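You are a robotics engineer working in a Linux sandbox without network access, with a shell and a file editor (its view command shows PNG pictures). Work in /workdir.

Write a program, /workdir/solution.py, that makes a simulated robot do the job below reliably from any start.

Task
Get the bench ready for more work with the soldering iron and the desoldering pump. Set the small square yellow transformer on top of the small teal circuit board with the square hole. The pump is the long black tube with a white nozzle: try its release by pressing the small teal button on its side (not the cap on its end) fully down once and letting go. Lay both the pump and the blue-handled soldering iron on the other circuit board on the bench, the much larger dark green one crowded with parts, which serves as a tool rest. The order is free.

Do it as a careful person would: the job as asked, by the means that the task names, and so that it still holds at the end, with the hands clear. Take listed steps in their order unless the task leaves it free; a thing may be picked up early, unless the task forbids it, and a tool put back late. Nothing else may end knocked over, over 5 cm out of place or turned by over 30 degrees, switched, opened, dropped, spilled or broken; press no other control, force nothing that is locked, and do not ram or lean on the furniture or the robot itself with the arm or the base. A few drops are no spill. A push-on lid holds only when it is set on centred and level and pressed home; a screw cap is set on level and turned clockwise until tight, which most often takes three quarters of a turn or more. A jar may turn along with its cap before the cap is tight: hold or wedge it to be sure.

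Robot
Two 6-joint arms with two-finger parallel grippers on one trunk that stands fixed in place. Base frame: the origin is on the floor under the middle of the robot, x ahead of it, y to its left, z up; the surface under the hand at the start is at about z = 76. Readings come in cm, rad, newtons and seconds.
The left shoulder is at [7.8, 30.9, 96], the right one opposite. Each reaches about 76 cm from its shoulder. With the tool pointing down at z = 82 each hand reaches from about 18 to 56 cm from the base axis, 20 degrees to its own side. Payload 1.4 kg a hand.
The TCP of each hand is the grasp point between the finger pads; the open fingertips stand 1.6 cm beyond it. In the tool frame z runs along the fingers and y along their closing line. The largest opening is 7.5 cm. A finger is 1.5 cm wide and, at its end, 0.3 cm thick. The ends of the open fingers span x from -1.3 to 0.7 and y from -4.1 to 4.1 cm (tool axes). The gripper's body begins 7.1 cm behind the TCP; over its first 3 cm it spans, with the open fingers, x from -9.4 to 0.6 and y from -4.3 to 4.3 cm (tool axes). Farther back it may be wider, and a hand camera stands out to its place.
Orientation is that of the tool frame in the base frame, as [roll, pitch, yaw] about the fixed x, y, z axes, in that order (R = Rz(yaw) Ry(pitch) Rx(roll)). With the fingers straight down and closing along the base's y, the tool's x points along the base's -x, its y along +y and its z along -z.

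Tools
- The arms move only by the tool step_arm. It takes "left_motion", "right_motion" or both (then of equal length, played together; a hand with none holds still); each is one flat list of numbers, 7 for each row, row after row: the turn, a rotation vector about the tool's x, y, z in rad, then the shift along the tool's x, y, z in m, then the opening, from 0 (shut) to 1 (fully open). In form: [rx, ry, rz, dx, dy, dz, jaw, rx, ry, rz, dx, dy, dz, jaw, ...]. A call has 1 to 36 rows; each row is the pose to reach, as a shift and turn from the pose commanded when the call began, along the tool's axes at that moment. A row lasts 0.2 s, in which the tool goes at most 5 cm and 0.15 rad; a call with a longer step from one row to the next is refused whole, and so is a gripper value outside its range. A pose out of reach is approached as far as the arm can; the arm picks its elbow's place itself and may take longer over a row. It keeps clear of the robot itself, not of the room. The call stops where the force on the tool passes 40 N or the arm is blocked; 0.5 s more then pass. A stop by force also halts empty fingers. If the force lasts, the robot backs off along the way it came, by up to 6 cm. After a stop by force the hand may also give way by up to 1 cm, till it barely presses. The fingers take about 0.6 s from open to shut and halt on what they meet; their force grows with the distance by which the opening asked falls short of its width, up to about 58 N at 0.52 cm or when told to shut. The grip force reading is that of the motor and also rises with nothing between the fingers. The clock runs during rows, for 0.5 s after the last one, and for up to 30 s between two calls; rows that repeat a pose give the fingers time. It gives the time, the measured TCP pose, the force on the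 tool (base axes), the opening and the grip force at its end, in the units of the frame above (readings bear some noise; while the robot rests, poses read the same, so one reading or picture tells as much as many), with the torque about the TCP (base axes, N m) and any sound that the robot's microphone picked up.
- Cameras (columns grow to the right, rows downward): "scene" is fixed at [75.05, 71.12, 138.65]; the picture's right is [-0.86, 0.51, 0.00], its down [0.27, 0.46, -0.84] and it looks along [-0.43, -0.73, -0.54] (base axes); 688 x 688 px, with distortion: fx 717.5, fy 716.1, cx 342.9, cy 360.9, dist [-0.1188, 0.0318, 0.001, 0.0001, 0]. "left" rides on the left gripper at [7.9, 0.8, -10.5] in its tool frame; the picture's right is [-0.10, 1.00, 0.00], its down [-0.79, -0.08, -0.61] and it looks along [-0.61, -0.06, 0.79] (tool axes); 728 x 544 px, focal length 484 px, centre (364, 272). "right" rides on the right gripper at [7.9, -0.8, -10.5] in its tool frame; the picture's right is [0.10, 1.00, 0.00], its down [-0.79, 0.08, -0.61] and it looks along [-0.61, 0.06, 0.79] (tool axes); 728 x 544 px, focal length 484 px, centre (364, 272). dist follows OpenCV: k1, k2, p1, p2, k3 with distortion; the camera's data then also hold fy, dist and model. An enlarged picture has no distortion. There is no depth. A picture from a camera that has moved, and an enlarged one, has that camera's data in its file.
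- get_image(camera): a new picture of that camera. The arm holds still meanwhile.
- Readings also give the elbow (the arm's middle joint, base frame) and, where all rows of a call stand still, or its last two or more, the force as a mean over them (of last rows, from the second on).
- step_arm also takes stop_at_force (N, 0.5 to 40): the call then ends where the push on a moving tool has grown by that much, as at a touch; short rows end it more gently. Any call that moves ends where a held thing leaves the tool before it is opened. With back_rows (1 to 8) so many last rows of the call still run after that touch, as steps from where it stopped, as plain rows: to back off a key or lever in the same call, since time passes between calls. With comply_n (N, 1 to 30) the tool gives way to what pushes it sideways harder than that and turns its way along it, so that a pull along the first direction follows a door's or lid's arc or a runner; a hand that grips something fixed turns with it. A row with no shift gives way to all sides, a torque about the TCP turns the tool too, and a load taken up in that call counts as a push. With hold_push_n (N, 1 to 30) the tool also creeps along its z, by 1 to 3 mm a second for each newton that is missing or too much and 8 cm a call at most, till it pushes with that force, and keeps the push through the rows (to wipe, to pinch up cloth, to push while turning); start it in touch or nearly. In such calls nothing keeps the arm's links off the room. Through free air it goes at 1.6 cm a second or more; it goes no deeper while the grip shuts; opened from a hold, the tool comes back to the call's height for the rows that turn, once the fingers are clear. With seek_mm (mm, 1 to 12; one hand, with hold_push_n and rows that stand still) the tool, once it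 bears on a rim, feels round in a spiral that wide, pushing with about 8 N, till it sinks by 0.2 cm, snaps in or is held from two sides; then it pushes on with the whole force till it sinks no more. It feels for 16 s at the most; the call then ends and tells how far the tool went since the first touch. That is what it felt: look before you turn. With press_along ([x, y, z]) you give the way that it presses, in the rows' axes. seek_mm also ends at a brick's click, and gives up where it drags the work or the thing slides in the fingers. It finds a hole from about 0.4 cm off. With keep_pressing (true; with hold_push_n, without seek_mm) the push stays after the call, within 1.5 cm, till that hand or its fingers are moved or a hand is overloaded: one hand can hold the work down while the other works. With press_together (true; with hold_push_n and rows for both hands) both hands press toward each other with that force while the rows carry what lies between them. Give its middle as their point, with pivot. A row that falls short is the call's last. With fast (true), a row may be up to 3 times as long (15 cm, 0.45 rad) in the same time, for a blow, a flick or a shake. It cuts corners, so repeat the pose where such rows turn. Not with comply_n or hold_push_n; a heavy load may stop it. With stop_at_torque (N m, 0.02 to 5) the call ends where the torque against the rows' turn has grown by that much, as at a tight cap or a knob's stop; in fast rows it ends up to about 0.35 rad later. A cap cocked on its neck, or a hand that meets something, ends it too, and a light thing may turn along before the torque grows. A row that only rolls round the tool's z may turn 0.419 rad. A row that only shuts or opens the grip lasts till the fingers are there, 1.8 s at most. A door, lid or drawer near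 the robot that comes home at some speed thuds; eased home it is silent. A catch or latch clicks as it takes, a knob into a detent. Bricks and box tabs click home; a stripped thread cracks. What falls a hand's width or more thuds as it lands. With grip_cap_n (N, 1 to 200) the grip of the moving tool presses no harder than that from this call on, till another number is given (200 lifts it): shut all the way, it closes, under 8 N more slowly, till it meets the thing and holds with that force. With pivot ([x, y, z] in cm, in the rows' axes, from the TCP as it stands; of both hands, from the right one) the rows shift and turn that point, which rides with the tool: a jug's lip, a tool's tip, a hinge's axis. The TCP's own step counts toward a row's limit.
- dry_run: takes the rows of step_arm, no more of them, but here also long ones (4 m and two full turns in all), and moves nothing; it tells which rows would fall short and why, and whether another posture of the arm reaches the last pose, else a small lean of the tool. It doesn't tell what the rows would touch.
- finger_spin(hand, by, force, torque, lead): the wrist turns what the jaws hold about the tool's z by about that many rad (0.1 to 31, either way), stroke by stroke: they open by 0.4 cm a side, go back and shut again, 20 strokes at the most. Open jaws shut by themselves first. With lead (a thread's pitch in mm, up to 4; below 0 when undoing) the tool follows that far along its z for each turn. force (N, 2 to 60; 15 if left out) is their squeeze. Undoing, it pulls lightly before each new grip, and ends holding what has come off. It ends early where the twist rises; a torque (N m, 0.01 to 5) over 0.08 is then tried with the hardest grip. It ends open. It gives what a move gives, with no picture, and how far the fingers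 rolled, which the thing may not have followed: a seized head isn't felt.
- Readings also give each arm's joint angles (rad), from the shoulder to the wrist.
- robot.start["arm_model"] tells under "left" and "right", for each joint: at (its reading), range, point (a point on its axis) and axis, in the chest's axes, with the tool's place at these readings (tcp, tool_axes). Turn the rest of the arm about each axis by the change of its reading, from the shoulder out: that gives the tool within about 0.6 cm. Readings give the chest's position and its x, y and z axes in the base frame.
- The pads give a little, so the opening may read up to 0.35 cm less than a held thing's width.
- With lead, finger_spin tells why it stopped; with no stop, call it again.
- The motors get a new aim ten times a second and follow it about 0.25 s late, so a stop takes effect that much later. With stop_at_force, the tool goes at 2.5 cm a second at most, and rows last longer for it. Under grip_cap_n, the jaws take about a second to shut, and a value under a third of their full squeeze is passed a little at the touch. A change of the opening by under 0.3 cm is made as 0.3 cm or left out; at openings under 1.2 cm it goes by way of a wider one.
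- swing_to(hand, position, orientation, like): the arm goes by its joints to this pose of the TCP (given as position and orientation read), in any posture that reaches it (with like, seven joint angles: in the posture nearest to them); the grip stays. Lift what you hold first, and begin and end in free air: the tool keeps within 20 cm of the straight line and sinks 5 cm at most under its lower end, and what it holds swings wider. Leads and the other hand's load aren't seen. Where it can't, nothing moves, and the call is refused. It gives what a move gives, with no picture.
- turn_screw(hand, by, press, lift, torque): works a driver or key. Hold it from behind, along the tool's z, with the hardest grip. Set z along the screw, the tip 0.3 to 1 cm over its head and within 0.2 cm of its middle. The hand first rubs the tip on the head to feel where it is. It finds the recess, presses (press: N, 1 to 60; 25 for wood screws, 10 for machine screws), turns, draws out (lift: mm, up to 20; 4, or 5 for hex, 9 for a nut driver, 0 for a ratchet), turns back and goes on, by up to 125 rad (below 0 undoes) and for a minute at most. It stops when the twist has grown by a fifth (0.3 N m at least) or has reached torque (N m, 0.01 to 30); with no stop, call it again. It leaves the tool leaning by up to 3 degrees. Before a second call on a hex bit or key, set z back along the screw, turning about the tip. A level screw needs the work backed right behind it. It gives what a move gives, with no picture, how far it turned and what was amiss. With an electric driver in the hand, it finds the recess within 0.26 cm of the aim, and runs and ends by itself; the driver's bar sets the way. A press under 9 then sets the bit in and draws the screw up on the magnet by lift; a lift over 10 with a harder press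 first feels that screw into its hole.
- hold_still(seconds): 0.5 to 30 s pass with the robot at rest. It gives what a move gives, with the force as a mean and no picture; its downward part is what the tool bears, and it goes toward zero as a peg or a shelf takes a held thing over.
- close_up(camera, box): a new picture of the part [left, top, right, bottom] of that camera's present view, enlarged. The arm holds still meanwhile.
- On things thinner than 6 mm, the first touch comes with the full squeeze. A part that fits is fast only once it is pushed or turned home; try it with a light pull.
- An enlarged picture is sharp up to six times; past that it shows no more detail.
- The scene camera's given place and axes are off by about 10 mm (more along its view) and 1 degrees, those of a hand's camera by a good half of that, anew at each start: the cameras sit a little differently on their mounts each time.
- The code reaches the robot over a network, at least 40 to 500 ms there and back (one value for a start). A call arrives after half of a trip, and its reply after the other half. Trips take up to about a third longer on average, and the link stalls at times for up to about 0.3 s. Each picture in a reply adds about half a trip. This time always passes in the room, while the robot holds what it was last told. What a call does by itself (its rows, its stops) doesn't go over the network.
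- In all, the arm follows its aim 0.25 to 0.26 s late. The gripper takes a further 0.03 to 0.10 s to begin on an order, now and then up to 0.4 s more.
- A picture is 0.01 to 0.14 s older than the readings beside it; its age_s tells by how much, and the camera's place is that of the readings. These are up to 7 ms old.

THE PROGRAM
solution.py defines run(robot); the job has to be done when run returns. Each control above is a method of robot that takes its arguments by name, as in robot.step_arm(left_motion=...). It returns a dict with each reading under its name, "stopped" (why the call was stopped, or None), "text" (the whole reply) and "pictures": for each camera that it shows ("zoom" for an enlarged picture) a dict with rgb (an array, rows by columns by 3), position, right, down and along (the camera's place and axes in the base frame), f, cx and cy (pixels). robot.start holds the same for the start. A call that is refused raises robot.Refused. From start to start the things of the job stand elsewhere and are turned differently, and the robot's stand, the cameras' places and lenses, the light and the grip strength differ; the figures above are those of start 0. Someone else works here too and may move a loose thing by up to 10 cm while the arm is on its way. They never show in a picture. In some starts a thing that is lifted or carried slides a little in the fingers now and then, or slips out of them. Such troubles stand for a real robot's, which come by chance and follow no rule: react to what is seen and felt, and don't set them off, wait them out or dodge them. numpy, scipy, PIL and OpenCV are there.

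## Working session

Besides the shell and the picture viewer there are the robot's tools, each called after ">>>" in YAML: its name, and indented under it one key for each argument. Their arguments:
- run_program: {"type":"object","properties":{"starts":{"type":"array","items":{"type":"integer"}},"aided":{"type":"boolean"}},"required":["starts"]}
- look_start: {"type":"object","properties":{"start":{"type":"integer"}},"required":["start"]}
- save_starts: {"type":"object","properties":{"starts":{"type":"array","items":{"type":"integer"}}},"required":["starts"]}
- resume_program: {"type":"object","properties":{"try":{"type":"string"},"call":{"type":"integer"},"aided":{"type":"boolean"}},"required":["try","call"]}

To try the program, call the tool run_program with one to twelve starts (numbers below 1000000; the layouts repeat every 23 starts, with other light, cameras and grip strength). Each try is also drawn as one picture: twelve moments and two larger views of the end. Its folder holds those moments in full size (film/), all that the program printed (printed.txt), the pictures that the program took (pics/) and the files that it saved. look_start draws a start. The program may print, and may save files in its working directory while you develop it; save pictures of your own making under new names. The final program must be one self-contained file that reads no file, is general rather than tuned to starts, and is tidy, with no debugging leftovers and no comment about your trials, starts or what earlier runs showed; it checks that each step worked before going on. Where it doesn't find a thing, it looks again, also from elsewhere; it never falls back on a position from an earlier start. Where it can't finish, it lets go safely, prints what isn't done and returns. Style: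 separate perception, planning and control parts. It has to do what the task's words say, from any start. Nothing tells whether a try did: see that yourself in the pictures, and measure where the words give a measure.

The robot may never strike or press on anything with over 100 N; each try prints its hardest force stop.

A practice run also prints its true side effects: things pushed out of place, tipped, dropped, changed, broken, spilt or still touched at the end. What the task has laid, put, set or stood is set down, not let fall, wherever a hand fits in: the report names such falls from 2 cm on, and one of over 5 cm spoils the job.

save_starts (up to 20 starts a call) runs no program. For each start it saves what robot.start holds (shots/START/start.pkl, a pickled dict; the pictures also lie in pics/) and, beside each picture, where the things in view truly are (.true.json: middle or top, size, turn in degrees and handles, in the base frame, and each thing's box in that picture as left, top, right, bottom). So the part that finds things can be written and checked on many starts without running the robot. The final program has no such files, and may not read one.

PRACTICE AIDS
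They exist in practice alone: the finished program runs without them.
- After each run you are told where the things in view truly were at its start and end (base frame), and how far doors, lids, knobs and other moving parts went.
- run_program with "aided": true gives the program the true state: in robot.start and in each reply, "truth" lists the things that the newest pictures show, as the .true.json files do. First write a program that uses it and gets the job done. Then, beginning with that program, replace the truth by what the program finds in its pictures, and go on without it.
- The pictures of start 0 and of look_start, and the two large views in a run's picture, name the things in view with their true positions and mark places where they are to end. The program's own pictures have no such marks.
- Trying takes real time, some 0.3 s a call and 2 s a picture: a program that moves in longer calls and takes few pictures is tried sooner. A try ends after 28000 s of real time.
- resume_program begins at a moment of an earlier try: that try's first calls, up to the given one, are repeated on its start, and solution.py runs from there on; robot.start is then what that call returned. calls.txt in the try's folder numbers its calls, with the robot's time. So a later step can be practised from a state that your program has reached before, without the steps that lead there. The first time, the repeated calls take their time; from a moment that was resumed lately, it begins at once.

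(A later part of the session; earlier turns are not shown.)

View /workdir/dev/m.jpg

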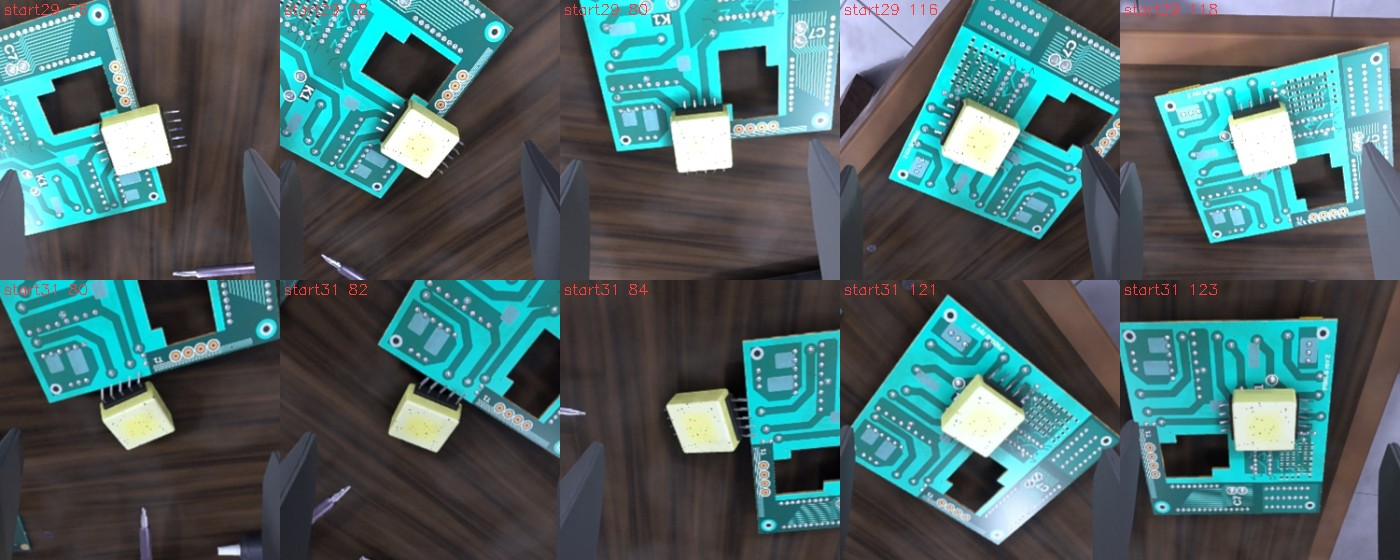

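```bash
cd /workdir; ls; ls runs dev; cat dev/mk.sh; cat dev/wrap.py; wc -l src/*
```

```text
__pycache__
cut
dev
pics
runs
shots
solution.py
src
start0
dev:
_sol.py
a.txt
b.txt
ba.py
base.py
cal.py
calall.sh
common.py
crop.py
dbg.py
drop.py
e1.py
e2.py
e3.py
e4.py
e5.py
e6.py
e7.py
e8.py
e9.py
ed.py
fing.py
fit.py
kin.py
lib0.py
m.jpg
m.png
m0.jpg
m1.jpg
mk.sh
mont.py
moves.py
plan.py
plan2.py
pump.py
py
reg.py
regb.py
regh.py
src_one_v1
src_two
sum.py
summ.py
t.py
tilt.py
top.py
tr.sh
trk.py
txt.py
wrap.py
zoom.py

runs:
003_start0
004_start1
004_start11
004_start5
005_start10
005_start16
005_start18
005_start2
005_start24
005_start3
005_start4
005_start8
006_start0
006_start1
006_start2
006_start8
007_start0
007_start2
008_start2
009_start2
009_start3
009_start9
010_start0
010_start1
010_start10
010_start11
010_start12
010_start4
010_start5
010_start6
010_start7
010_start8
011_start10
011_start11
011_start16
011_start21
011_start5
011_start7
012_start10
012_start11
012_start13
012_start14
012_start4
012_start7
013_start12
013_start15
013_start17
013_start18
013_start19
013_start20
013_start22
013_start8
014_start25
014_start26
014_start27
014_start28
014_start30
014_start32
014_start39
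014_start44
015_start23
015_start29
015_start30
015_start31
015_start33
015_start34
#!/bin/bash
cd /workdir; cat src/[0-9]*.py "$@" dev/wrap.py > solution.py; python -m py_compile solution.py


# ---- practice only ----
import pickle, time, traceback
np.set_printoptions(precision=2, suppress=True, linewidth=220)
_LOGF = open('log.txt', 'w')
def log(*a):
    builtins.print(*a, file=_LOGF, flush=True)
class _Spy:
    def __init__(s, robot):
        s.r = robot; s.start = robot.start; s.Refused = robot.Refused; s.n = 0; s.calls = []; s.last = robot.start; s.truth = {}
        s.note(robot.start)
    def note(s, rep):
        for t in rep.get('truth') or []: s.truth[t['name']] = t
    def get_image(s, camera):
        rep = s.r.get_image(camera=camera); s.n += 1; s.note(rep)
        rep['pictures'][camera]['n'] = s.n
        s.calls.append(dict(n=s.n, cam=camera, pic={k: v for k, v in rep['pictures'][camera].items() if k != 'rgb'}, state={k: v for k, v in s.last.items() if k not in ('pictures', 'truth', 'arm_model')}, truth=dict(s.truth)))
        log(f'   [{s.n}] picture {camera}')
        cv2.imwrite(f'v{s.n:03d}.jpg', rep['pictures'][camera]['rgb'][..., ::-1], [cv2.IMWRITE_JPEG_QUALITY, 98, cv2.IMWRITE_JPEG_SAMPLING_FACTOR, cv2.IMWRITE_JPEG_SAMPLING_FACTOR_444])
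        return rep
    def step_arm(s, **kw):
        rep = s.r.step_arm(**kw); s.n += 1; s.last = rep; s.note(rep)
        for h in HANDS:
            if h + '_motion' in kw:
                m = kw[h + '_motion']
                log(f"   [{s.n}] t{rep['time']:.0f} {h[0]} rows{len(m)//7} jaw{m[-1]*7.5:.1f}", {k: v for k, v in kw.items() if 'motion' not in k} or '', np.array(rep[h + '_position']), 'F', np.array(rep[h + '_ft_force']), 'w', rep[h + '_width'], rep[h + '_gripper_force'], rep['stopped'] or '', rep.get('sound') or '', 'OOR' if 'out of reach' in rep['text'] else '')
                if kw.get('grip_cap_n') == BUTTON_FORCE: log(s.n, 'SQUEEZE', rep[h + '_width'], rep[h + '_gripper_force'], {k: v for k, v in s.truth.get('pump release button', {}).items() if k not in ('name', 'box', 'size')})
        s.calls.append(dict(n=s.n, text=rep['text'][:1500], truth=dict(s.truth)))
        return rep
    def __getattr__(s, k):
        f = getattr(s.r, k)
        def g(**kw):
            s.n += 1; rep = f(**kw); s.note(rep); s.last = rep; log(f'   [{s.n}]', k, rep['time'], rep['stopped']); return rep
        return g
_MODELS = {}
_cal = calibrate
def calibrate(models, views):
    t = time.process_time(); _cal(models, views); _MODELS.update(models)
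    log('calibrated', round(time.process_time() - t, 1), *[m.offsets / DEG for m in models.values()])
_run = run
def run(robot):
    global SPY
    SPY = _Spy(robot)
    try:
        _run(SPY)
    except Exception:
        log(traceback.format_exc()); print(traceback.format_exc()[-200:])
    pickle.dump(dict(start={k: v for k, v in robot.start.items() if k != 'pictures'}, calls=SPY.calls, cal={h: (m.offsets, m.softness, m.base_shift, m.mount_error) for h, m in _MODELS.items()}), open('log.pkl', 'wb'))
    log('cpu', time.process_time())
_NAMES={IRON:'soldering iron',PUMP:'desoldering pump',TRANSFORMER:'small transformer',GREEN_BOARD:'wide green scrap board',TEAL_BOARD:'power circuit board'}
def _f(v):
    if isinstance(v, np.ndarray) and v.shape == (4, 4):
        return f'({v[0,3]:.2f},{v[1,3]:.2f},{v[2,3]:.2f}|y{yaw_of(v[:3,0])/DEG:.0f} e{np.arcsin(v[2,0])/DEG:.0f} r{np.arctan2(v[2,1],v[2,2])/DEG:.0f})'
    if isinstance(v, np.ndarray) and v.ndim == 1: return f'{v[0]:.1f}..{v[-1]:.1f}#{len(v)}' if len(v) else '-'
    if isinstance(v, Grip): return f'G({v.along:.1f},{v.facing/DEG:.0f},{v.pitch/DEG:.0f},{v.roll/DEG:.0f})'
    if isinstance(v, (tuple, list)): return '[' + ' '.join(map(_f, v)) + ']'
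    if isinstance(v, float): return f'{v:.2f}'
    return str(v)
_SC = []
_bo = best_of
def best_of(c, l):
    _SC[:] = sorted([round(float(x[0]), 2) for x in c])[::-1][:1]; return _bo(c, l)
_depth = [0]
def _roll():
    T = SPY.truth
    if 'pump release button' not in T: return None
    z = -np.array(T['pump release button']['axis']); y = T['desoldering pump']['yaw'] * DEG
    return round(np.arctan2(z[0] * np.sin(y) - z[1] * np.cos(y), z[2]) / DEG)
def _trace(owner, name, extra=None):
    f = getattr(owner, name) if owner else globals()[name]
    def g(*a, **k):
        _depth[0] += 1; t = time.process_time()
        try: r = f(*a, **k)
        finally: _depth[0] -= 1
        if _depth[0] == 0:
            n = next((x for x in a if isinstance(x, str) and x in _NAMES), PUMP if 'pump' in name else None)
            tr = SPY.truth.get(_NAMES.get(n)) if 'plan' not in name else None
            log(f'{SPY.n} {name}', n or '', _f(r), extra(a, r) if extra else '', _SC if 'plan' not in name else '', ('true', tr['centre'], tr['yaw'], *([_roll()] if n == PUMP else [])) if tr else '', f'{time.process_time()-t:.1f}s')
        return r
    if owner: setattr(owner, name, g)
    else: globals()[name] = g
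for _n in ('plan_grasp', 'plan_set_down', 'track_thing', 'is_in_place', 'track_board', 'cord_passes'): _trace(None, _n)
_trace(Job, 'note', lambda a, r: _f(a[0].places.get(a[1])))
_trace(Arm, 'settle'); _trace(Arm, 'lower', lambda a, r: _f(a[0].pose))
import builtins
_np = [0]
def print(*a):
    log(SPY.n, 'PRINT', *a); _np[0] += 1
    if 'rouble' not in str(a[0]): builtins.print(SPY.n, f'({_np[0]-1} troubles)', *a)
_mv = Arm.move
def _move(self, *poses, **k):
    _mv(self, *poses, **k); log('   [ miss', self.pose[:3,3]-poses[-1][:3,3], 'lead', (self.aim-self.angles)/DEG)
Arm.move = _move
_st = Arm.settle
def _settle(self, pose, tol):
    try: _st(self, pose, tol)
    finally: log('   [ settled', self.pose[:3,3]-pose[:3,3])
Arm.settle = _settle
_lw = Arm.lower
def _lower(self, most):
    a = self.pose; r = _lw(self, most); log(SPY.n, 'lowered', self.pose[:3,3]-a[:3,3], r); return r
Arm.lower = _lower
  255 src/10_head.py
  224 src/20_camera.py
  521 src/30_find.py
  249 src/40_plan.py
  129 src/50_control.py
  272 src/60_task.py
 1650 total
```

```bash
cd /workdir; cat src/10_head.py src/20_camera.py src/30_find.py
```

```text
"""Tidies a soldering bench with two arms.

The hand cameras first calibrate the arms against the bench top. Then the iron is laid on the
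green board, the pump's release is squeezed by one hand while the other holds the tube, the pump
is laid beside the iron, and the transformer is set on the teal board. Every step is looked at
again before the next one. Lengths are in cm, angles in rad, poses are 4 x 4 matrices.
"""
import heapq
import itertools
from contextlib import suppress
from dataclasses import dataclass, replace
from functools import cache, cached_property, partial

import cv2
import numpy as np
from scipy.ndimage import map_coordinates
from scipy.optimize import least_squares
from scipy.spatial.transform import Rotation

HANDS = ("left", "right")
SIDE = {"left": 1, "right": -1}
OTHER = {"left": "right", "right": "left"}
DEG = np.pi / 180
UP = np.array([0.0, 0.0, 1.0])
FINGERS_DOWN = np.diag([-1.0, 1.0, -1.0])
BENCH_Z = 76.0
FULL_OPENING = 7.5
FINGER_REACH = 1.6


class StepFailed(Exception):
    """A step did not work as planned; it may be tried again."""


# ----------------------------------------------------------------------------------------------
# Geometry and kinematics
# ----------------------------------------------------------------------------------------------

def turn(rotvec):
    return cv2.Rodrigues(np.asarray(rotvec, float))[0]


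def turn_vector(rotation):
    return Rotation.from_matrix(rotation).as_rotvec()


def pose_of(position=(0, 0, 0), rotation=np.eye(3)):
    pose = np.eye(4)
    pose[:3, :3], pose[:3, 3] = rotation, position
    return pose


def inverse(pose):
    return pose_of(-pose[:3, :3].T @ pose[:3, 3], pose[:3, :3].T)


def moved(pose, shift):
    """The pose shifted along the base's axes."""
    return pose_of(pose[:3, 3] + shift, pose[:3, :3])


def transform(pose, points):
    return np.asarray(points, float) @ pose[:3, :3].T + pose[:3, 3]


def transform_all(poses, points):
    return points @ poses[:, :3, :3].transpose(0, 2, 1) + poses[:, None, :3, 3]


def separation(a, b):
    """Distance and angle between two poses."""
    return norm(a[:3, 3] - b[:3, 3]), norm(turn_vector(a[:3, :3].T @ b[:3, :3]))


def norm(vectors):
    return np.linalg.norm(vectors, axis=-1)


def unit(vectors):
    return vectors / (norm(vectors)[..., None] + 1e-12)


def heading(yaw):
    return np.array([np.cos(yaw), np.sin(yaw), 0.0])


def yaw_of(vector):
    return np.arctan2(vector[1], vector[0])


def roll_of(pose):
    return np.arctan2(pose[2, 1], pose[2, 2])


def wrap(angle, period=2 * np.pi):
    return (angle + period / 2) % period - period / 2


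def level_pose(position, yaw):
    return pose_of(position, turn([0, 0, yaw]))


def levelled(pose):
    return level_pose(pose[:3, 3], yaw_of(pose[:3, 0]))


def with_roll(pose, roll):
    """The pose turned about its x axis till it has this roll."""
    return levelled(pose) @ pose_of(rotation=turn([0, -np.arcsin(pose[2, 0]), 0]) @ turn([roll, 0, 0]))


def backed(tool, distance):
    """The tool's pose drawn back along its fingers."""
    return moved(tool, -distance * tool[:3, 2])


def tool_pose(position, yaw=0.0, pitch=0.0, roll=0.0):
    """Fingers down and camera facing `yaw`; they lean ahead by `pitch` and left by `roll`."""
    rotation = turn([0, 0, yaw]) @ turn([roll, 0, 0]) @ turn([0, -pitch, 0])
    return pose_of(position, rotation @ FINGERS_DOWN)


def tool_angles(pose):
    """The yaw, pitch and roll that `tool_pose` would take for this pose."""
    return np.array([np.arctan2(-pose[0, 1], pose[1, 1]), np.arctan2(-pose[2, 0], -pose[2, 2]),
                     np.arcsin(np.clip(pose[2, 1], -1, 1))])


class ArmModel:
    """One arm's kinematics, with the errors of its readings and of its camera's mount."""

    JOINTS = [0, 1, 3, 4, 5, 6]
    LINK_WEIGHTS = np.array([0.0, 10.0, 9.0, 5.0, 0.0, 10.0])
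    LIMIT_MARGIN = 0.03
    ELBOW_RANGE = (0.5, 2.8)
    STRETCH_RESERVE = 0.2
    LONGEST = 60.0

    def __init__(self, start, hand):
        model = start["arm_model"][hand]
        chest = pose_of(start["chest position"], np.array(start["chest axes"]).T)
        self.home = np.array(model["at"])[self.JOINTS]
        self.points = transform(chest, model["point"])[self.JOINTS]
        self.axes = unit(np.array(model["axis"])[self.JOINTS] @ chest[:3, :3].T)
        self.tool = chest @ pose_of(model["tcp"], np.array(model["tool_axes"]).T)
        self.tool[:3, :3] = turn(turn_vector(self.tool[:3, :3]))
        self.wrist = transform(inverse(self.tool), self.points[5]) - [0, 0, 3.5]
        limits = np.array(model["range"])[self.JOINTS] + [self.LIMIT_MARGIN, -self.LIMIT_MARGIN]
        limits[2] = self.ELBOW_RANGE
        self.low, self.high = limits.T
        self.offsets = np.zeros(6)
        self.softness = np.zeros(6)
        self.base_shift = np.zeros(3)
        self.mount_error = np.eye(4)

    def chain(self, angles):
        """The tool's pose, and a point on each joint's axis and its direction."""
        rotation, shift, points, axes = np.eye(3), np.zeros(3), [], []
        for point, axis, change in zip(self.points, self.axes, angles - self.home):
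            points.append(rotation @ point + shift)
            axes.append(rotation @ axis)
            rotation = rotation @ turn(axis * change)
            shift = points[-1] - rotation @ point
        return pose_of(shift, rotation) @ self.tool, np.array(points), np.array(axes)

    def gravity_torques(self, angles):
        tool, points, axes = self.chain(angles)
        middles = (points + np.vstack([points[1:], points[5] + 6 * tool[:3, 2]])) / 2
        levers = [self.LINK_WEIGHTS[j:] @ (middles[j:] - points[j]) / 100 for j in range(6)]
        return np.sum(np.cross(levers, -UP) * axes, axis=1)

    def angle_errors(self, angles):
        return self.offsets + self.softness * self.gravity_torques(angles)

    def read_pose(self, angles):
        return self.chain(angles)[0]

    def true_pose(self, angles):
        return moved(self.read_pose(angles + self.angle_errors(angles)), self.base_shift)

    def bearing(self, position):
        """The direction from the shoulder to a place."""
        return yaw_of(position - self.points[0])

    def solve(self, pose, seed=None):
        """The joint readings at which the tool truly has this pose, or None."""
        angles = self.home.copy() if seed is None else seed.copy()
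        if seed is None:
            angles[0] += self.axes[0, 2] * (self.bearing(pose[:3, 3]) - self.bearing(self.points[3]))
        goal = moved(pose, -self.base_shift)
        for _ in range(2):
            errors, last = self.angle_errors(angles), np.inf
            for step in itertools.count():
                tool, points, axes = self.chain(angles + errors)
                miss = np.r_[(goal[:3, 3] - tool[:3, 3]) / 20, turn_vector(goal[:3, :3] @ tool[:3, :3].T)]
                if norm(miss) < 5e-4:
                    break
                if step > 30 or (step > 5 and norm(miss) > 0.95 * last):
                    return None
                last = norm(miss)
                jacobian = np.vstack([np.cross(axes, tool[:3, 3] - points).T / 20, axes.T])
                change = np.linalg.solve(jacobian.T @ jacobian + 1e-3 * np.eye(6), jacobian.T @ miss)
                angles = np.clip(angles + change / max(1.0, abs(change).max() / 0.6), self.low, self.high)
        return angles

    def line(self, start, end, step, swing=0.12):
        """Poses along a straight way on which the hand never turns to face its shoulder."""
        a, b = (np.r_[pose[:3, 3], tool_angles(pose)] for pose in (start, end))
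        for values in (a, b):
            values[3] = self.bearing(values[:3]) + wrap(values[3] - self.bearing(values[:3]))
        count = int(max(norm(b[:3] - a[:3]) / step, abs(b[3:] - a[3:]).sum() / swing)) + 1
        return [tool_pose(values[:3], *values[3:]) for values in np.linspace(a, b, count + 1)[1:]]

    def way(self, angles, end, step):
        """Joint readings along a way to a pose: straight if the arm can follow that, else bowed."""
        line = self.line(self.true_pose(angles), end, step)
        for bow in (0, 1, 3, 6, 9, 13, -4, -8):
            way = [angles]
            for count, pose in enumerate(line, 1):
                inwards = -bow * np.sin(np.pi * count / len(line)) * heading(self.bearing(pose[:3, 3]))
                way.append(self.solve(moved(pose, inwards), way[-1]))
                if way[-1] is None or abs(way[-1] - way[-2]).max() > 0.6:
                    break
            else:
                return way[1:]
        for goal in (self.solve(end, angles), self.solve(end)):
            if goal is not None:
                return self.swing(angles, goal)
        raise StepFailed("a pose is out of the arm's reach")

    def swing(self, angles, goal):
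        """A way on which all joints turn evenly, but for the shoulder, which keeps the tool from sinking."""
        way = np.linspace(angles, goal, int(abs(goal - angles).max() / 0.06) + 2)
        heights = np.linspace(self.read_pose(angles)[2, 3], self.read_pose(goal)[2, 3], len(way))
        for stop, height in itertools.chain(*[zip(way, heights) for _ in range(2)]):
            tool, points, axes = self.chain(stop)
            stop[1] += max(0, height - tool[2, 3]) / np.cross(axes[1], tool[:3, 3] - points[1])[2]
        return list(way[1:])

    def may_reach(self, pose):
        """A quick test that rules out poses too far away or turned too far."""
        wrist = transform(pose, self.wrist)
        sideways = np.array([self.points[0, 1] - wrist[1], wrist[0] - self.points[0, 0], 0])
        return norm(wrist - self.points[0]) < self.LONGEST and unit(sideways) @ pose[:3, 1] > -0.45

    def reaches(self, *poses, slack=0.1):
        """Whether the arm gets to all these poses with `slack` left in each joint."""
        angles, low = None, self.low + [0, 0, min(2 * slack, self.STRETCH_RESERVE), 0, 0, 0]
        for pose in poses:
            angles = self.solve(pose, angles)
            if angles is None or min((angles - low).min(), (self.high - angles).min()) < slack:
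                return False
        return True


# ----------------------------------------------------------------------------------------------
# Perception: pictures and calibration
# ----------------------------------------------------------------------------------------------

# Edges of a fully open finger in the tool frame, with the number of samples on each.
FINGER_EDGES = [
    ((0.52, 3.89, 1.60), (0.25, 3.80, 1.73), 4), ((0.25, 3.80, 1.73), (-0.80, 3.75, 1.45), 8),
    ((-0.80, 3.75, 1.45), (-4.32, 3.92, -2.56), 30), ((0.52, 3.89, 1.60), (0.53, 4.08, 1.54), 4),
    ((0.53, 4.08, 1.54), (0.55, 4.53, -1.17), 16), ((0.55, 4.53, -1.17), (0.58, 5.76, -4.20), 24),
    ((0.47, 4.08, -5.48), (-0.72, 4.12, -5.43), 10), ((0.50, 3.78, 0.59), (0.53, 4.10, -4.91), 16),
]
FINGER_HULL = np.array([(0.6, 3.7, 1.7), (0.6, 4.1, 1.7), (-0.9, 3.7, 1.6), (0.6, 6.2, -4.8),
                        (0.6, 6.3, -7.0), (0.6, 4.0, -7.0), (-7.5, 4.0, -6.0), (-7.5, 5.0, -6.0)])
PALM_HULL = np.array(list(itertools.product((0.8, -9.4), (-7.0, 7.0), (-6.0, -9.0))))
MIRROR = np.array([1.0, -1.0, 1.0])


def disc(radius):
    size = 2 * int(round(radius)) + 1
    return cv2.getStructuringElement(cv2.MORPH_ELLIPSE, (size, size))


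def sample(image, pixels, outside=0.0):
    return map_coordinates(image, [pixels[..., 1], pixels[..., 0]], order=1, cval=outside)


class View:
    """A hand camera's picture, placed in the base frame by the arm's calibration."""

    def __init__(self, picture, hand, model, angles, opening):
        self.rgb = np.ascontiguousarray(picture["rgb"])
        self.hand, self.model, self.angles, self.opening = hand, model, angles, opening
        self.focal = picture["f"]
        self.centre = np.array([picture["cx"], picture["cy"]]) - 0.5
        axes = np.array([picture["right"], picture["down"], picture["along"]]).T
        read_camera = pose_of(picture["position"], turn(turn_vector(axes)))
        self.read_mount = inverse(model.read_pose(angles)) @ read_camera
        self.place()

    def place(self):
        self.mount = self.read_mount @ self.model.mount_error
        self.tool = self.model.true_pose(self.angles)
        self.camera = self.tool @ self.mount
        self.eye = self.camera[:3, 3]

    def project(self, points, camera=None):
        local = transform(inverse(self.camera if camera is None else camera), points)
        return local[..., :2] / np.maximum(local[..., 2:], 0.1) * self.focal + self.centre

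    def shows(self, points):
        return sample(self.free, self.project(points)) > 0

    def local_rays(self, pixels):
        flat = (np.asarray(pixels, float) - self.centre) / self.focal
        return np.concatenate([flat, np.ones_like(flat[..., :1])], axis=-1)

    def on_level(self, pixels, z):
        """Where the pixels' rays meet the level z."""
        rays = self.local_rays(pixels) @ self.camera[:3, :3].T
        return self.eye + rays * (z - self.eye[2]) / np.minimum(rays[..., 2:], -1e-3)

    def from_above(self, image, corner, size, scale, z):
        """The image laid on the level z; rows run along x and columns along y from `corner`."""
        lens = np.array([[self.focal, 0, self.centre[0]], [0, self.focal, self.centre[1]], [0, 0, 1]])
        grid = np.column_stack([[0, 1 / scale, 0], [1 / scale, 0, 0], np.r_[corner[:2], z] - self.eye])
        warp = lens @ self.camera[:3, :3].T @ grid
        rows, columns = int(size[0] * scale), int(size[1] * scale)
        flat = cv2.warpPerspective(image, warp, (columns, rows), flags=cv2.WARP_INVERSE_MAP | cv2.INTER_LINEAR)
        depth = warp[2, 0] * np.arange(columns) + warp[2, 1] * np.arange(rows)[:, None] + warp[2, 2]
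        flat[depth < 2] = 0
        return flat

    @cached_property
    def free(self):
        """1 where the hand itself does not fill the picture."""
        mask = np.ones(self.rgb.shape[:2], np.uint8)
        finger = FINGER_HULL - [0, (FULL_OPENING - self.opening) / 2, 0]
        for hull in (finger, finger * MIRROR, PALM_HULL):
            cv2.fillConvexPoly(mask, cv2.convexHull(self.project(hull, self.mount).astype(np.int32)), 0)
        return cv2.erode(mask, disc(2))


def small_pose(values):
    return pose_of(values[:3], turn(values[3:] * DEG))


class FingerFit:
    """Finds the open fingers as the edges that all of a hand's pictures have in common."""

    def __init__(self, views):
        self.view = views[0]
        points = np.vstack([np.linspace(a, b, 2 * n + 1)[1::2] for a, b, n in FINGER_EDGES])
        tangents = np.vstack([[np.subtract(b, a)] * n for a, b, n in FINGER_EDGES])
        self.points, tangents = np.vstack([points, points * MIRROR]), np.vstack([tangents, tangents * MIRROR])
        edges = np.percentile([self.edge_strength(view) for view in views], 30, axis=0).astype(np.float32)
        ridges = cv2.GaussianBlur(edges, (0, 0), 1.5) - cv2.GaussianBlur(edges, (0, 0), 6)
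< truncated lines 352-716 >
...ews)
    oddness = max(0, abs(pose[2, 0]) - 0.07) + 0.1 * (pose[2, 2] < -0.8)
    return marked + 0.6 * black - doubt - oddness - 0.2, pose


def iron_likeness(sights, poses):
    """For each pose, how much the colours along it are those of the iron (1 at best)."""
    def part(colour, points, unseen):
        return share(sights, colour, transform_all(poses, points), unseen)

    blue = part("blue", strip(-7.6, -1.4, 0.25) + 0.35 * UP, 0.0)
    grip = part("dark", strip(-0.4, 3.0, 0.35) + 0.4 * UP, 0.6)
    shaft = 1 - part("bench", strip(5.5, 9.0, 0.1), 0.3) - part("greenish", strip(5.5, 9.0, 0.1), 0.0)
    wheel = 1 - part("blue", WHEEL + strip(-0.25, 0.25, 0.3), 0.5)
    return 0.7 * blue + 0.45 * grip + 0.15 * shaft + 0.15 * wheel - 0.4


def guess_iron(sights, z):
    guesses = []
    for sight in sights:
        for _, place in sight.sized(sight.blobs("blue", close=2), z, 2.5, 22):
            poses = np.array([level_pose(place + ahead * heading(yaw), yaw)
                              for yaw in np.arange(0, 360, 6) * DEG for ahead in (2.5, 3.5, 4.5, 6.0)])
            likeness = iron_likeness([sight], poses)
            guesses.append((likeness.max(), poses[likeness.argmax()]))
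    guesses.sort(key=lambda guess: -guess[0])
    poses = distinct([guess for likeness, guess in guesses if likeness > 0.45], 1.5, 0.3)[:5]
    reverse = level_pose((HANDLE_RINGS[0][0] + HANDLE_RINGS[-1][0], 0, 0), np.pi)
    return [nudged(pose @ way, [0, 0, 0, 0, -IRON_RISE, 0]) for pose in poses for way in (np.eye(4), reverse)]


def handle_points(pose, eye):
    """The part of the blue handle's surface that faces a camera at `eye`."""
    towards = transform(inverse(pose), eye)
    return transform(pose, [(x, radius * np.cos(angle), radius * np.sin(angle)) for x, radius, arc in HANDLE_RINGS
                            for angle in np.arctan2(towards[2], towards[1]) + np.linspace(-arc, arc, 13)])


def handle_blobs(sight, pose):
    """The blue blobs that lie along the handle of an iron near this pose."""
    axis = transform(pose, strip(HANDLE_RINGS[0][0], HANDLE_RINGS[-1][0], 0))
    size, pixels = sight.pixel_size(axis.mean(axis=0)), sight.view.project(axis)
    blobs = [b for b in sight.blobs("blue", close=2)
             if b.area * size ** 2 > 0.5 and norm(pixels - b.middle).min() * size < 1.3]
    return blobs if sum(b.area for b in blobs) * size ** 2 > 2.5 else []


def fit_iron(sights, guess, spread):
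    """How well (about 0 to 1) an iron near the guess explains the views, and its pose."""
    def misses(pose):
        return np.concatenate([outline_misses(s, blobs, handle_points(pose, s.view.eye)) for s, blobs in shown]) / 0.1

    shown = [(sight, blobs) for sight in sights for blobs in [handle_blobs(sight, guess)] if blobs]
    if not shown:
        return 0.0, guess
    pose = refine(guess, spread, misses)
    return iron_likeness(sights, pose[None])[0] - 0.1 * np.mean(np.minimum(abs(misses(pose)), 6)), pose


def transformer_blobs(sight):
    return [blob for colour, close in (("pale", 1), ("yellow", 1), ("deep yellow", 3))
            for blob in sight.blobs(colour, close, open_=5)]


def guess_transformer(sights, z):
    guesses = []
    for sight in sights:
        for blob, place in sight.sized(transformer_blobs(sight), z, 6.0, 19):
            if blob.cut.mean() < 0.15:
                poses = [level_pose(place, yaw) for yaw in np.arange(0, 90, 10) * DEG]
                misses = [outline_misses(sight, [blob], transform(pose, CORNERS * SIZE[TRANSFORMER])) for pose in poses]
                guesses.append(poses[np.std(misses, axis=1).argmin()])
    return [pose @ lean for pose in distinct(guesses, 0.7, 2.0) for lean in TRANSFORMER_LEANS]


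def pin_contrast(sights, pose):
    """How striped the picture is beyond the two ends of the transformer, where its pins would be."""
    contrasts = [0.0]
    for sight, end in itertools.product(sights, (-1, 1)):
        spots = [[[end * x, y, -0.1] for y in np.linspace(-1.1, 1.1, 34)] for x in np.linspace(1.7, 2.5, 7)]
        pixels = sight.view.project(transform(pose, spots))
        body = cv2.convexHull(sight.view.project(transform(pose, CORNERS * SIZE[TRANSFORMER])).astype(np.float32))
        clear = [cv2.pointPolygonTest(body, tuple(line[17]), True) < -1 for line in pixels]
        grey = np.log(sample(sight.grey, pixels) + 20)[clear & sight.view.shows(transform(pose, spots)).all(axis=1)]
        if len(grey):
            ripple = abs(2 * grey[:, 4:-4] - grey[:, :-8] - grey[:, 8:])
            contrasts.append(np.median(ripple, axis=1).max())
    return max(contrasts)


def fit_transformer(sights, guess, spread):
    """How well (about 0 to 1) a transformer near the guess explains the views, and its pose."""
    def outline(sight, blob, pose):
        return outline_misses(sight, [blob], transform(pose, CORNERS * (SIZE[TRANSFORMER] - 0.1)))

    def misses(pose):
        return np.concatenate([outline(sight, blob, pose) for sight, blob in shown.items()]) / 0.08

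    shown = {}
    for sight in sights:
        size, pixel = sight.pixel_size(guess[:3, 3]), sight.view.project(guess[:3, 3])
        blobs = [b for b in transformer_blobs(sight)
                 if norm(b.middle - pixel) * size < 1.8 and 4 < b.area * size ** 2 < 20]
        if blobs:
            shown[sight] = min(blobs, key=lambda blob: abs(outline(sight, blob, guess).mean()))
    if not shown:
        return 0.0, guess
    pose = refine(guess, spread, misses)
    cream = share(sights, "cream", transform(pose, strip(-1.0, 1.0, 0.8) + 0.5 * UP))
    yellow = share(sights, "yellow", transform(pose, strip(-0.6, 0.6, 0.3) + 0.5 * UP))
    around = share(sights, "cream", transform(pose, [3.2 * heading(angle) for angle in np.arange(0, 6.2, 0.3)]))
    score = cream - 0.3 * np.mean(np.minimum(abs(misses(pose)), 5)) - max(0, 0.2 - yellow) - 0.3 * around
    score -= 0.2 * (len(shown) < min(2, len(sights))) + 0.2 * norm(pose[:2, 2])
    return score, max(pose, pose @ level_pose((0, 0, 0), np.pi / 2), key=lambda turned: pin_contrast(shown, turned))


FINDERS = {IRON: (guess_iron, fit_iron), PUMP: (guess_pump, fit_pump), TRANSFORMER: (guess_transformer, fit_transformer)}
SPREAD = {IRON: np.array([2, 2, 0.5, 0.3, 0.03, 1e-3]), PUMP: np.array([3, 3, 0.5, 0.5, 0.04, 1.5]),
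          TRANSFORMER: np.array([1, 1, 0.6, 0.3, 1e-3, 1e-3])}
BENCH_TRUST = {IRON: 0.05, PUMP: 0.3, TRANSFORMER: 0.02}
LEAST_SCORE = 0.35


def lies_on(thing, board_name, board, margin=0.0):
    """Whether the thing's middle is over the board, at least `margin` from its edges."""
    return board_name in SURFACE and all(
        abs(transform(inverse(board), thing[:3, 3])[:2]) < SIZE[board_name][:2] / 2 - margin)


def without(places, *names):
    return {name: pose for name, pose in places.items() if name not in names}


def placed(pose, balls):
    """Balls (x, y, z, radius), taken from this pose's frame to the base frame."""
    return np.column_stack([transform(pose, balls[:, :3]), balls[:, 3]])


def body_balls(name, pose):
    length, width = SIZE[name][:2]
    return placed(pose, np.array([(x, 0, 0, width / 2) for x in np.linspace(-0.5, 0.5, 12) * (length - width)]))


def gap_to_things(balls, places):
    gaps = [norm(np.maximum(abs(transform(inverse(levelled(pose)), balls[:, :3])) - SIZE[name] / 2, 0)) - balls[:, 3]
            for name, pose in places.items()]
    return np.min(gaps, initial=np.inf)


def find_thing(name, sights, places, least):
    """The thing's pose as these views show it, or None. With nothing under it, it must lie flat on the bench."""
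    guess, fit = FINDERS[name]
    flat = BENCH_Z + 0.1 + SIZE[name][2] / 2
    guesses = guess(sights, flat) + guess(sights, flat + 1.3) + ([places[name]] if name in places else [])
    pose = best_of([fit(sights, pose, SPREAD[name]) for pose in guesses], least)
    if pose is None or any(lies_on(pose, other, place) for other, place in places.items()):
        return pose
    lying = moved(pose, (flat - pose[2, 3]) * UP)
    if pose[2, 3] < flat + 0.7 or gap_to_things(body_balls(name, lying), without(places, name)) > 0:
        return fit(sights, lying, SPREAD[name] * [1, 1, BENCH_TRUST[name], 1, 1, 1])[1]
    return pose


def track_thing(name, sight, pose):
    """The thing's pose in one view, if it still lies within about a centimetre of `pose`, or None."""
    seen = best_of([FINDERS[name][1]([sight], pose, SPREAD[name] * [0.2, 0.2, 0.03, 0.06, 0.1, 0.2])], 0.1)
    if seen is None or norm(seen[:3, 3] - pose[:3, 3]) > 1.3:
        return None
    turned = yaw_of(seen[:3, 0]) - yaw_of(pose[:3, 0])
    return seen @ level_pose((0, 0, 0), wrap(turned, np.pi / 2) - turned)


def shows_body(name, sight, pose):
    """Whether a view from too near to show the whole thing has its colour where its middle should be."""
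    colour, start, end = {IRON: ("dark", -0.4, 3.0), PUMP: ("dark", 0.0, 6.0), TRANSFORMER: ("cream", -1, 1)}[name]
    return share([sight], colour, transform(with_roll(pose, 0), strip(start, end, 0.35) + 0.4 * UP), 1.0) > 0.5


def cord_share(sights, name, pose, along):
    """How much of the places where the fingers would come down beside the thing is taken by the black cord."""
    side = SIZE[name][1] / 2
    spots = np.vstack([strip(along - 1, along + 1, side + gap) for gap in (0.5, 0.9)])
    steepest = max(sights, key=lambda sight: -abs(unit(sight.view.eye - pose[:3, 3]) @ levelled(pose)[:3, 1]))
    return share([steepest], "dark", transform(levelled(pose), spots))


def clutter(sights, name, pose, spot):
    """How much of the bench round the middle of a spot is taken by black things other than this one."""
    points = transform(spot, np.vstack([strip(-5, 3, across) for across in (0.3, 0.9, 1.5, 2.1, 2.7)]) - 0.7 * UP)
    own = (abs(transform(inverse(levelled(pose)), points)) < SIZE[name] / 2 + 1.5).all(axis=1)
    return share(sights, "dark", points[~own])


def cord_passes(sights, pose):
    """The places along the lying pump where the cord comes close: on its near or left side, and on the other."""
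    along, sides = np.arange(-12, 12, 0.1), []
    axis = transform(pose, along[:, None] * [1, 0, 0])
    for side in np.sign(pose[1, 1] - pose[0, 1]) * np.array([1, -1]):
        dark, seen = 0, 0.5
        for sight in sights:
            line = axis + side * 1.8 * unit(np.cross(sight.view.eye - pose[:3, 3], pose[:3, 0]))
            dark += np.convolve(sample(sight.masks["dark"], sight.view.project(line)), np.ones(15), "same") > 1.5
            seen += sight.view.shows(line)
        sides.append(along[dark / seen > 0.45])
    return sides


def cord_hooks_cap(sights, pose):
    """Whether the cord bends round the pump's rear end, without lying over its tube."""
    near, far = cord_passes(sights, pose)
    return len(near) > 0 and np.median(near) < BUTTON[0] and all(far < BUTTON[0])


def is_in_place(name, places):
    pose, board = places[name], GOALS[name]
    ends = [pose @ pose_of((end * SIZE[name][0], 0, 0)) for end in (-0.33, 0.33)]
    return (lies_on(pose, board, places[board], 2.0) and all(lies_on(end, board, places[board]) for end in ends)
            and pose[2, 3] > BENCH_Z + SURFACE[board] + SIZE[name][2] / 2 - 0.6)


class BoardMap:
    """A top view of where the pictures show a board and where they show something else."""

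    SCALE, CORNER, SPAN, RIM = 2.5, np.array([8.0, -65.0]), (70, 130), 1.5

    def __init__(self, name, sights):
        self.name, self.sights, layers = name, sights, 0
        z = BENCH_Z + SURFACE[name]
        for sight in sights:
            masks = np.dstack([sight.masks[colour] for colour in ("greenish", "shiny", "bench")] + [sight.view.free])
            masks = cv2.blur(masks.astype(np.float32), (5, 5))
            layers = layers + sight.view.from_above(masks, self.CORNER, self.SPAN, self.SCALE, z)
        self.seen = (layers[..., 3] > 0.9).astype(np.float32)
        greenish, shiny, bench = (layers[..., :3] / np.maximum(layers[..., 3:], 0.9)).transpose(2, 0, 1)
        shiny = shiny * cv2.dilate((greenish > 0.3).astype(np.uint8), disc(3 * self.SCALE))
        teal = cv2.morphologyEx(cv2.morphologyEx(shiny, cv2.MORPH_CLOSE, disc(1)), cv2.MORPH_OPEN, disc(4))
        green = cv2.morphologyEx(np.minimum(2 * greenish, 1), cv2.MORPH_CLOSE, disc(4)) * (1 - bench)
        if name == TEAL_BOARD:
            self.inside, self.outside = teal + np.maximum(teal, green) - 1, 1 - teal - np.maximum(teal, green)
        else:
            self.inside, self.outside = 1.5 * green - 0.5 - 0.5 * bench - teal, 1 - 2 * green * (1 - teal)

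    def scores(self, yaw):
        """How well the board fits at this yaw with its middle in each cell, and how much of it is in view."""
        def mean(layer, weights):
            return cv2.filter2D(layer * self.seen, -1, weights / weights.sum(), borderType=cv2.BORDER_CONSTANT)

        steps = np.arange(-40, 41) / self.SCALE
        grid = np.stack(np.meshgrid(steps, steps, indexing="ij"), axis=-1)
        beyond = (abs(grid @ turn([0, 0, yaw])[:2, :2]) - SIZE[self.name][:2] / 2).max(axis=-1)
        body = np.clip(0.5 - beyond * self.SCALE, 0, 1)
        rim = np.clip(0.5 - (beyond - self.RIM) * self.SCALE, 0, 1) - body
        return 0.6 * mean(self.inside, body) + 0.4 * mean(self.outside, rim), 0.6 * mean(1, body) + 0.4 * mean(1, rim)

    def find(self, least):
        """The board's pose, or None."""
        candidates = []
        for yaw in np.arange(0, 180, 2) * DEG:
            scores = self.scores(yaw)[0]
            cell = np.unravel_index(scores.argmax(), scores.shape)
            position = np.r_[self.CORNER + np.array(cell) / self.SCALE, BENCH_Z + SIZE[self.name][2] / 2]
            candidates.append((scores[cell], level_pose(position, yaw)))
        pose = best_of(candidates, least)
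        if pose is None or self.name != TEAL_BOARD:
            return pose
        hole = HOLE_MIDDLE + strip(-0.8, 0.8, 0.8)
        turns = [pose @ level_pose((0, 0, 0), quarter * np.pi / 2) for quarter in range(4)]
        return min(turns, key=lambda turned: sum(share(self.sights, colour, transform(turned, hole), 0.4)
                                                 for colour in ("shiny", "greenish")))


def track_board(name, earlier, sight, pose):
    """The board's pose in one view, by how its pattern has shifted since the earlier views, or None."""
    z = BENCH_Z + SURFACE[name]
    now = flat_features(sight.view, pose[:3, 3], 44, z)
    pairs = np.vstack([pair_features(flat_features(old.view, pose[:3, 3], 28, z), now, 16) for old in earlier])
    pairs = pairs[(abs(transform(inverse(pose), pairs[:, 0])[:, :2]) < SIZE[name][:2] / 2).all(axis=1)]
    if len(pairs) < 10:
        return None
    motion, agreeing = cv2.estimateAffinePartial2D(*pairs[..., :2].transpose(1, 0, 2).copy(), ransacReprojThreshold=0.5)
    if agreeing.sum() < 10 or abs(norm(motion[:, 0]) - 1) > 0.15:
        return None
    return level_pose([*motion @ pose[[0, 1, 3], 3], pose[2, 3]], yaw_of(motion[:, :2] @ pose[:2, 0]))
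```

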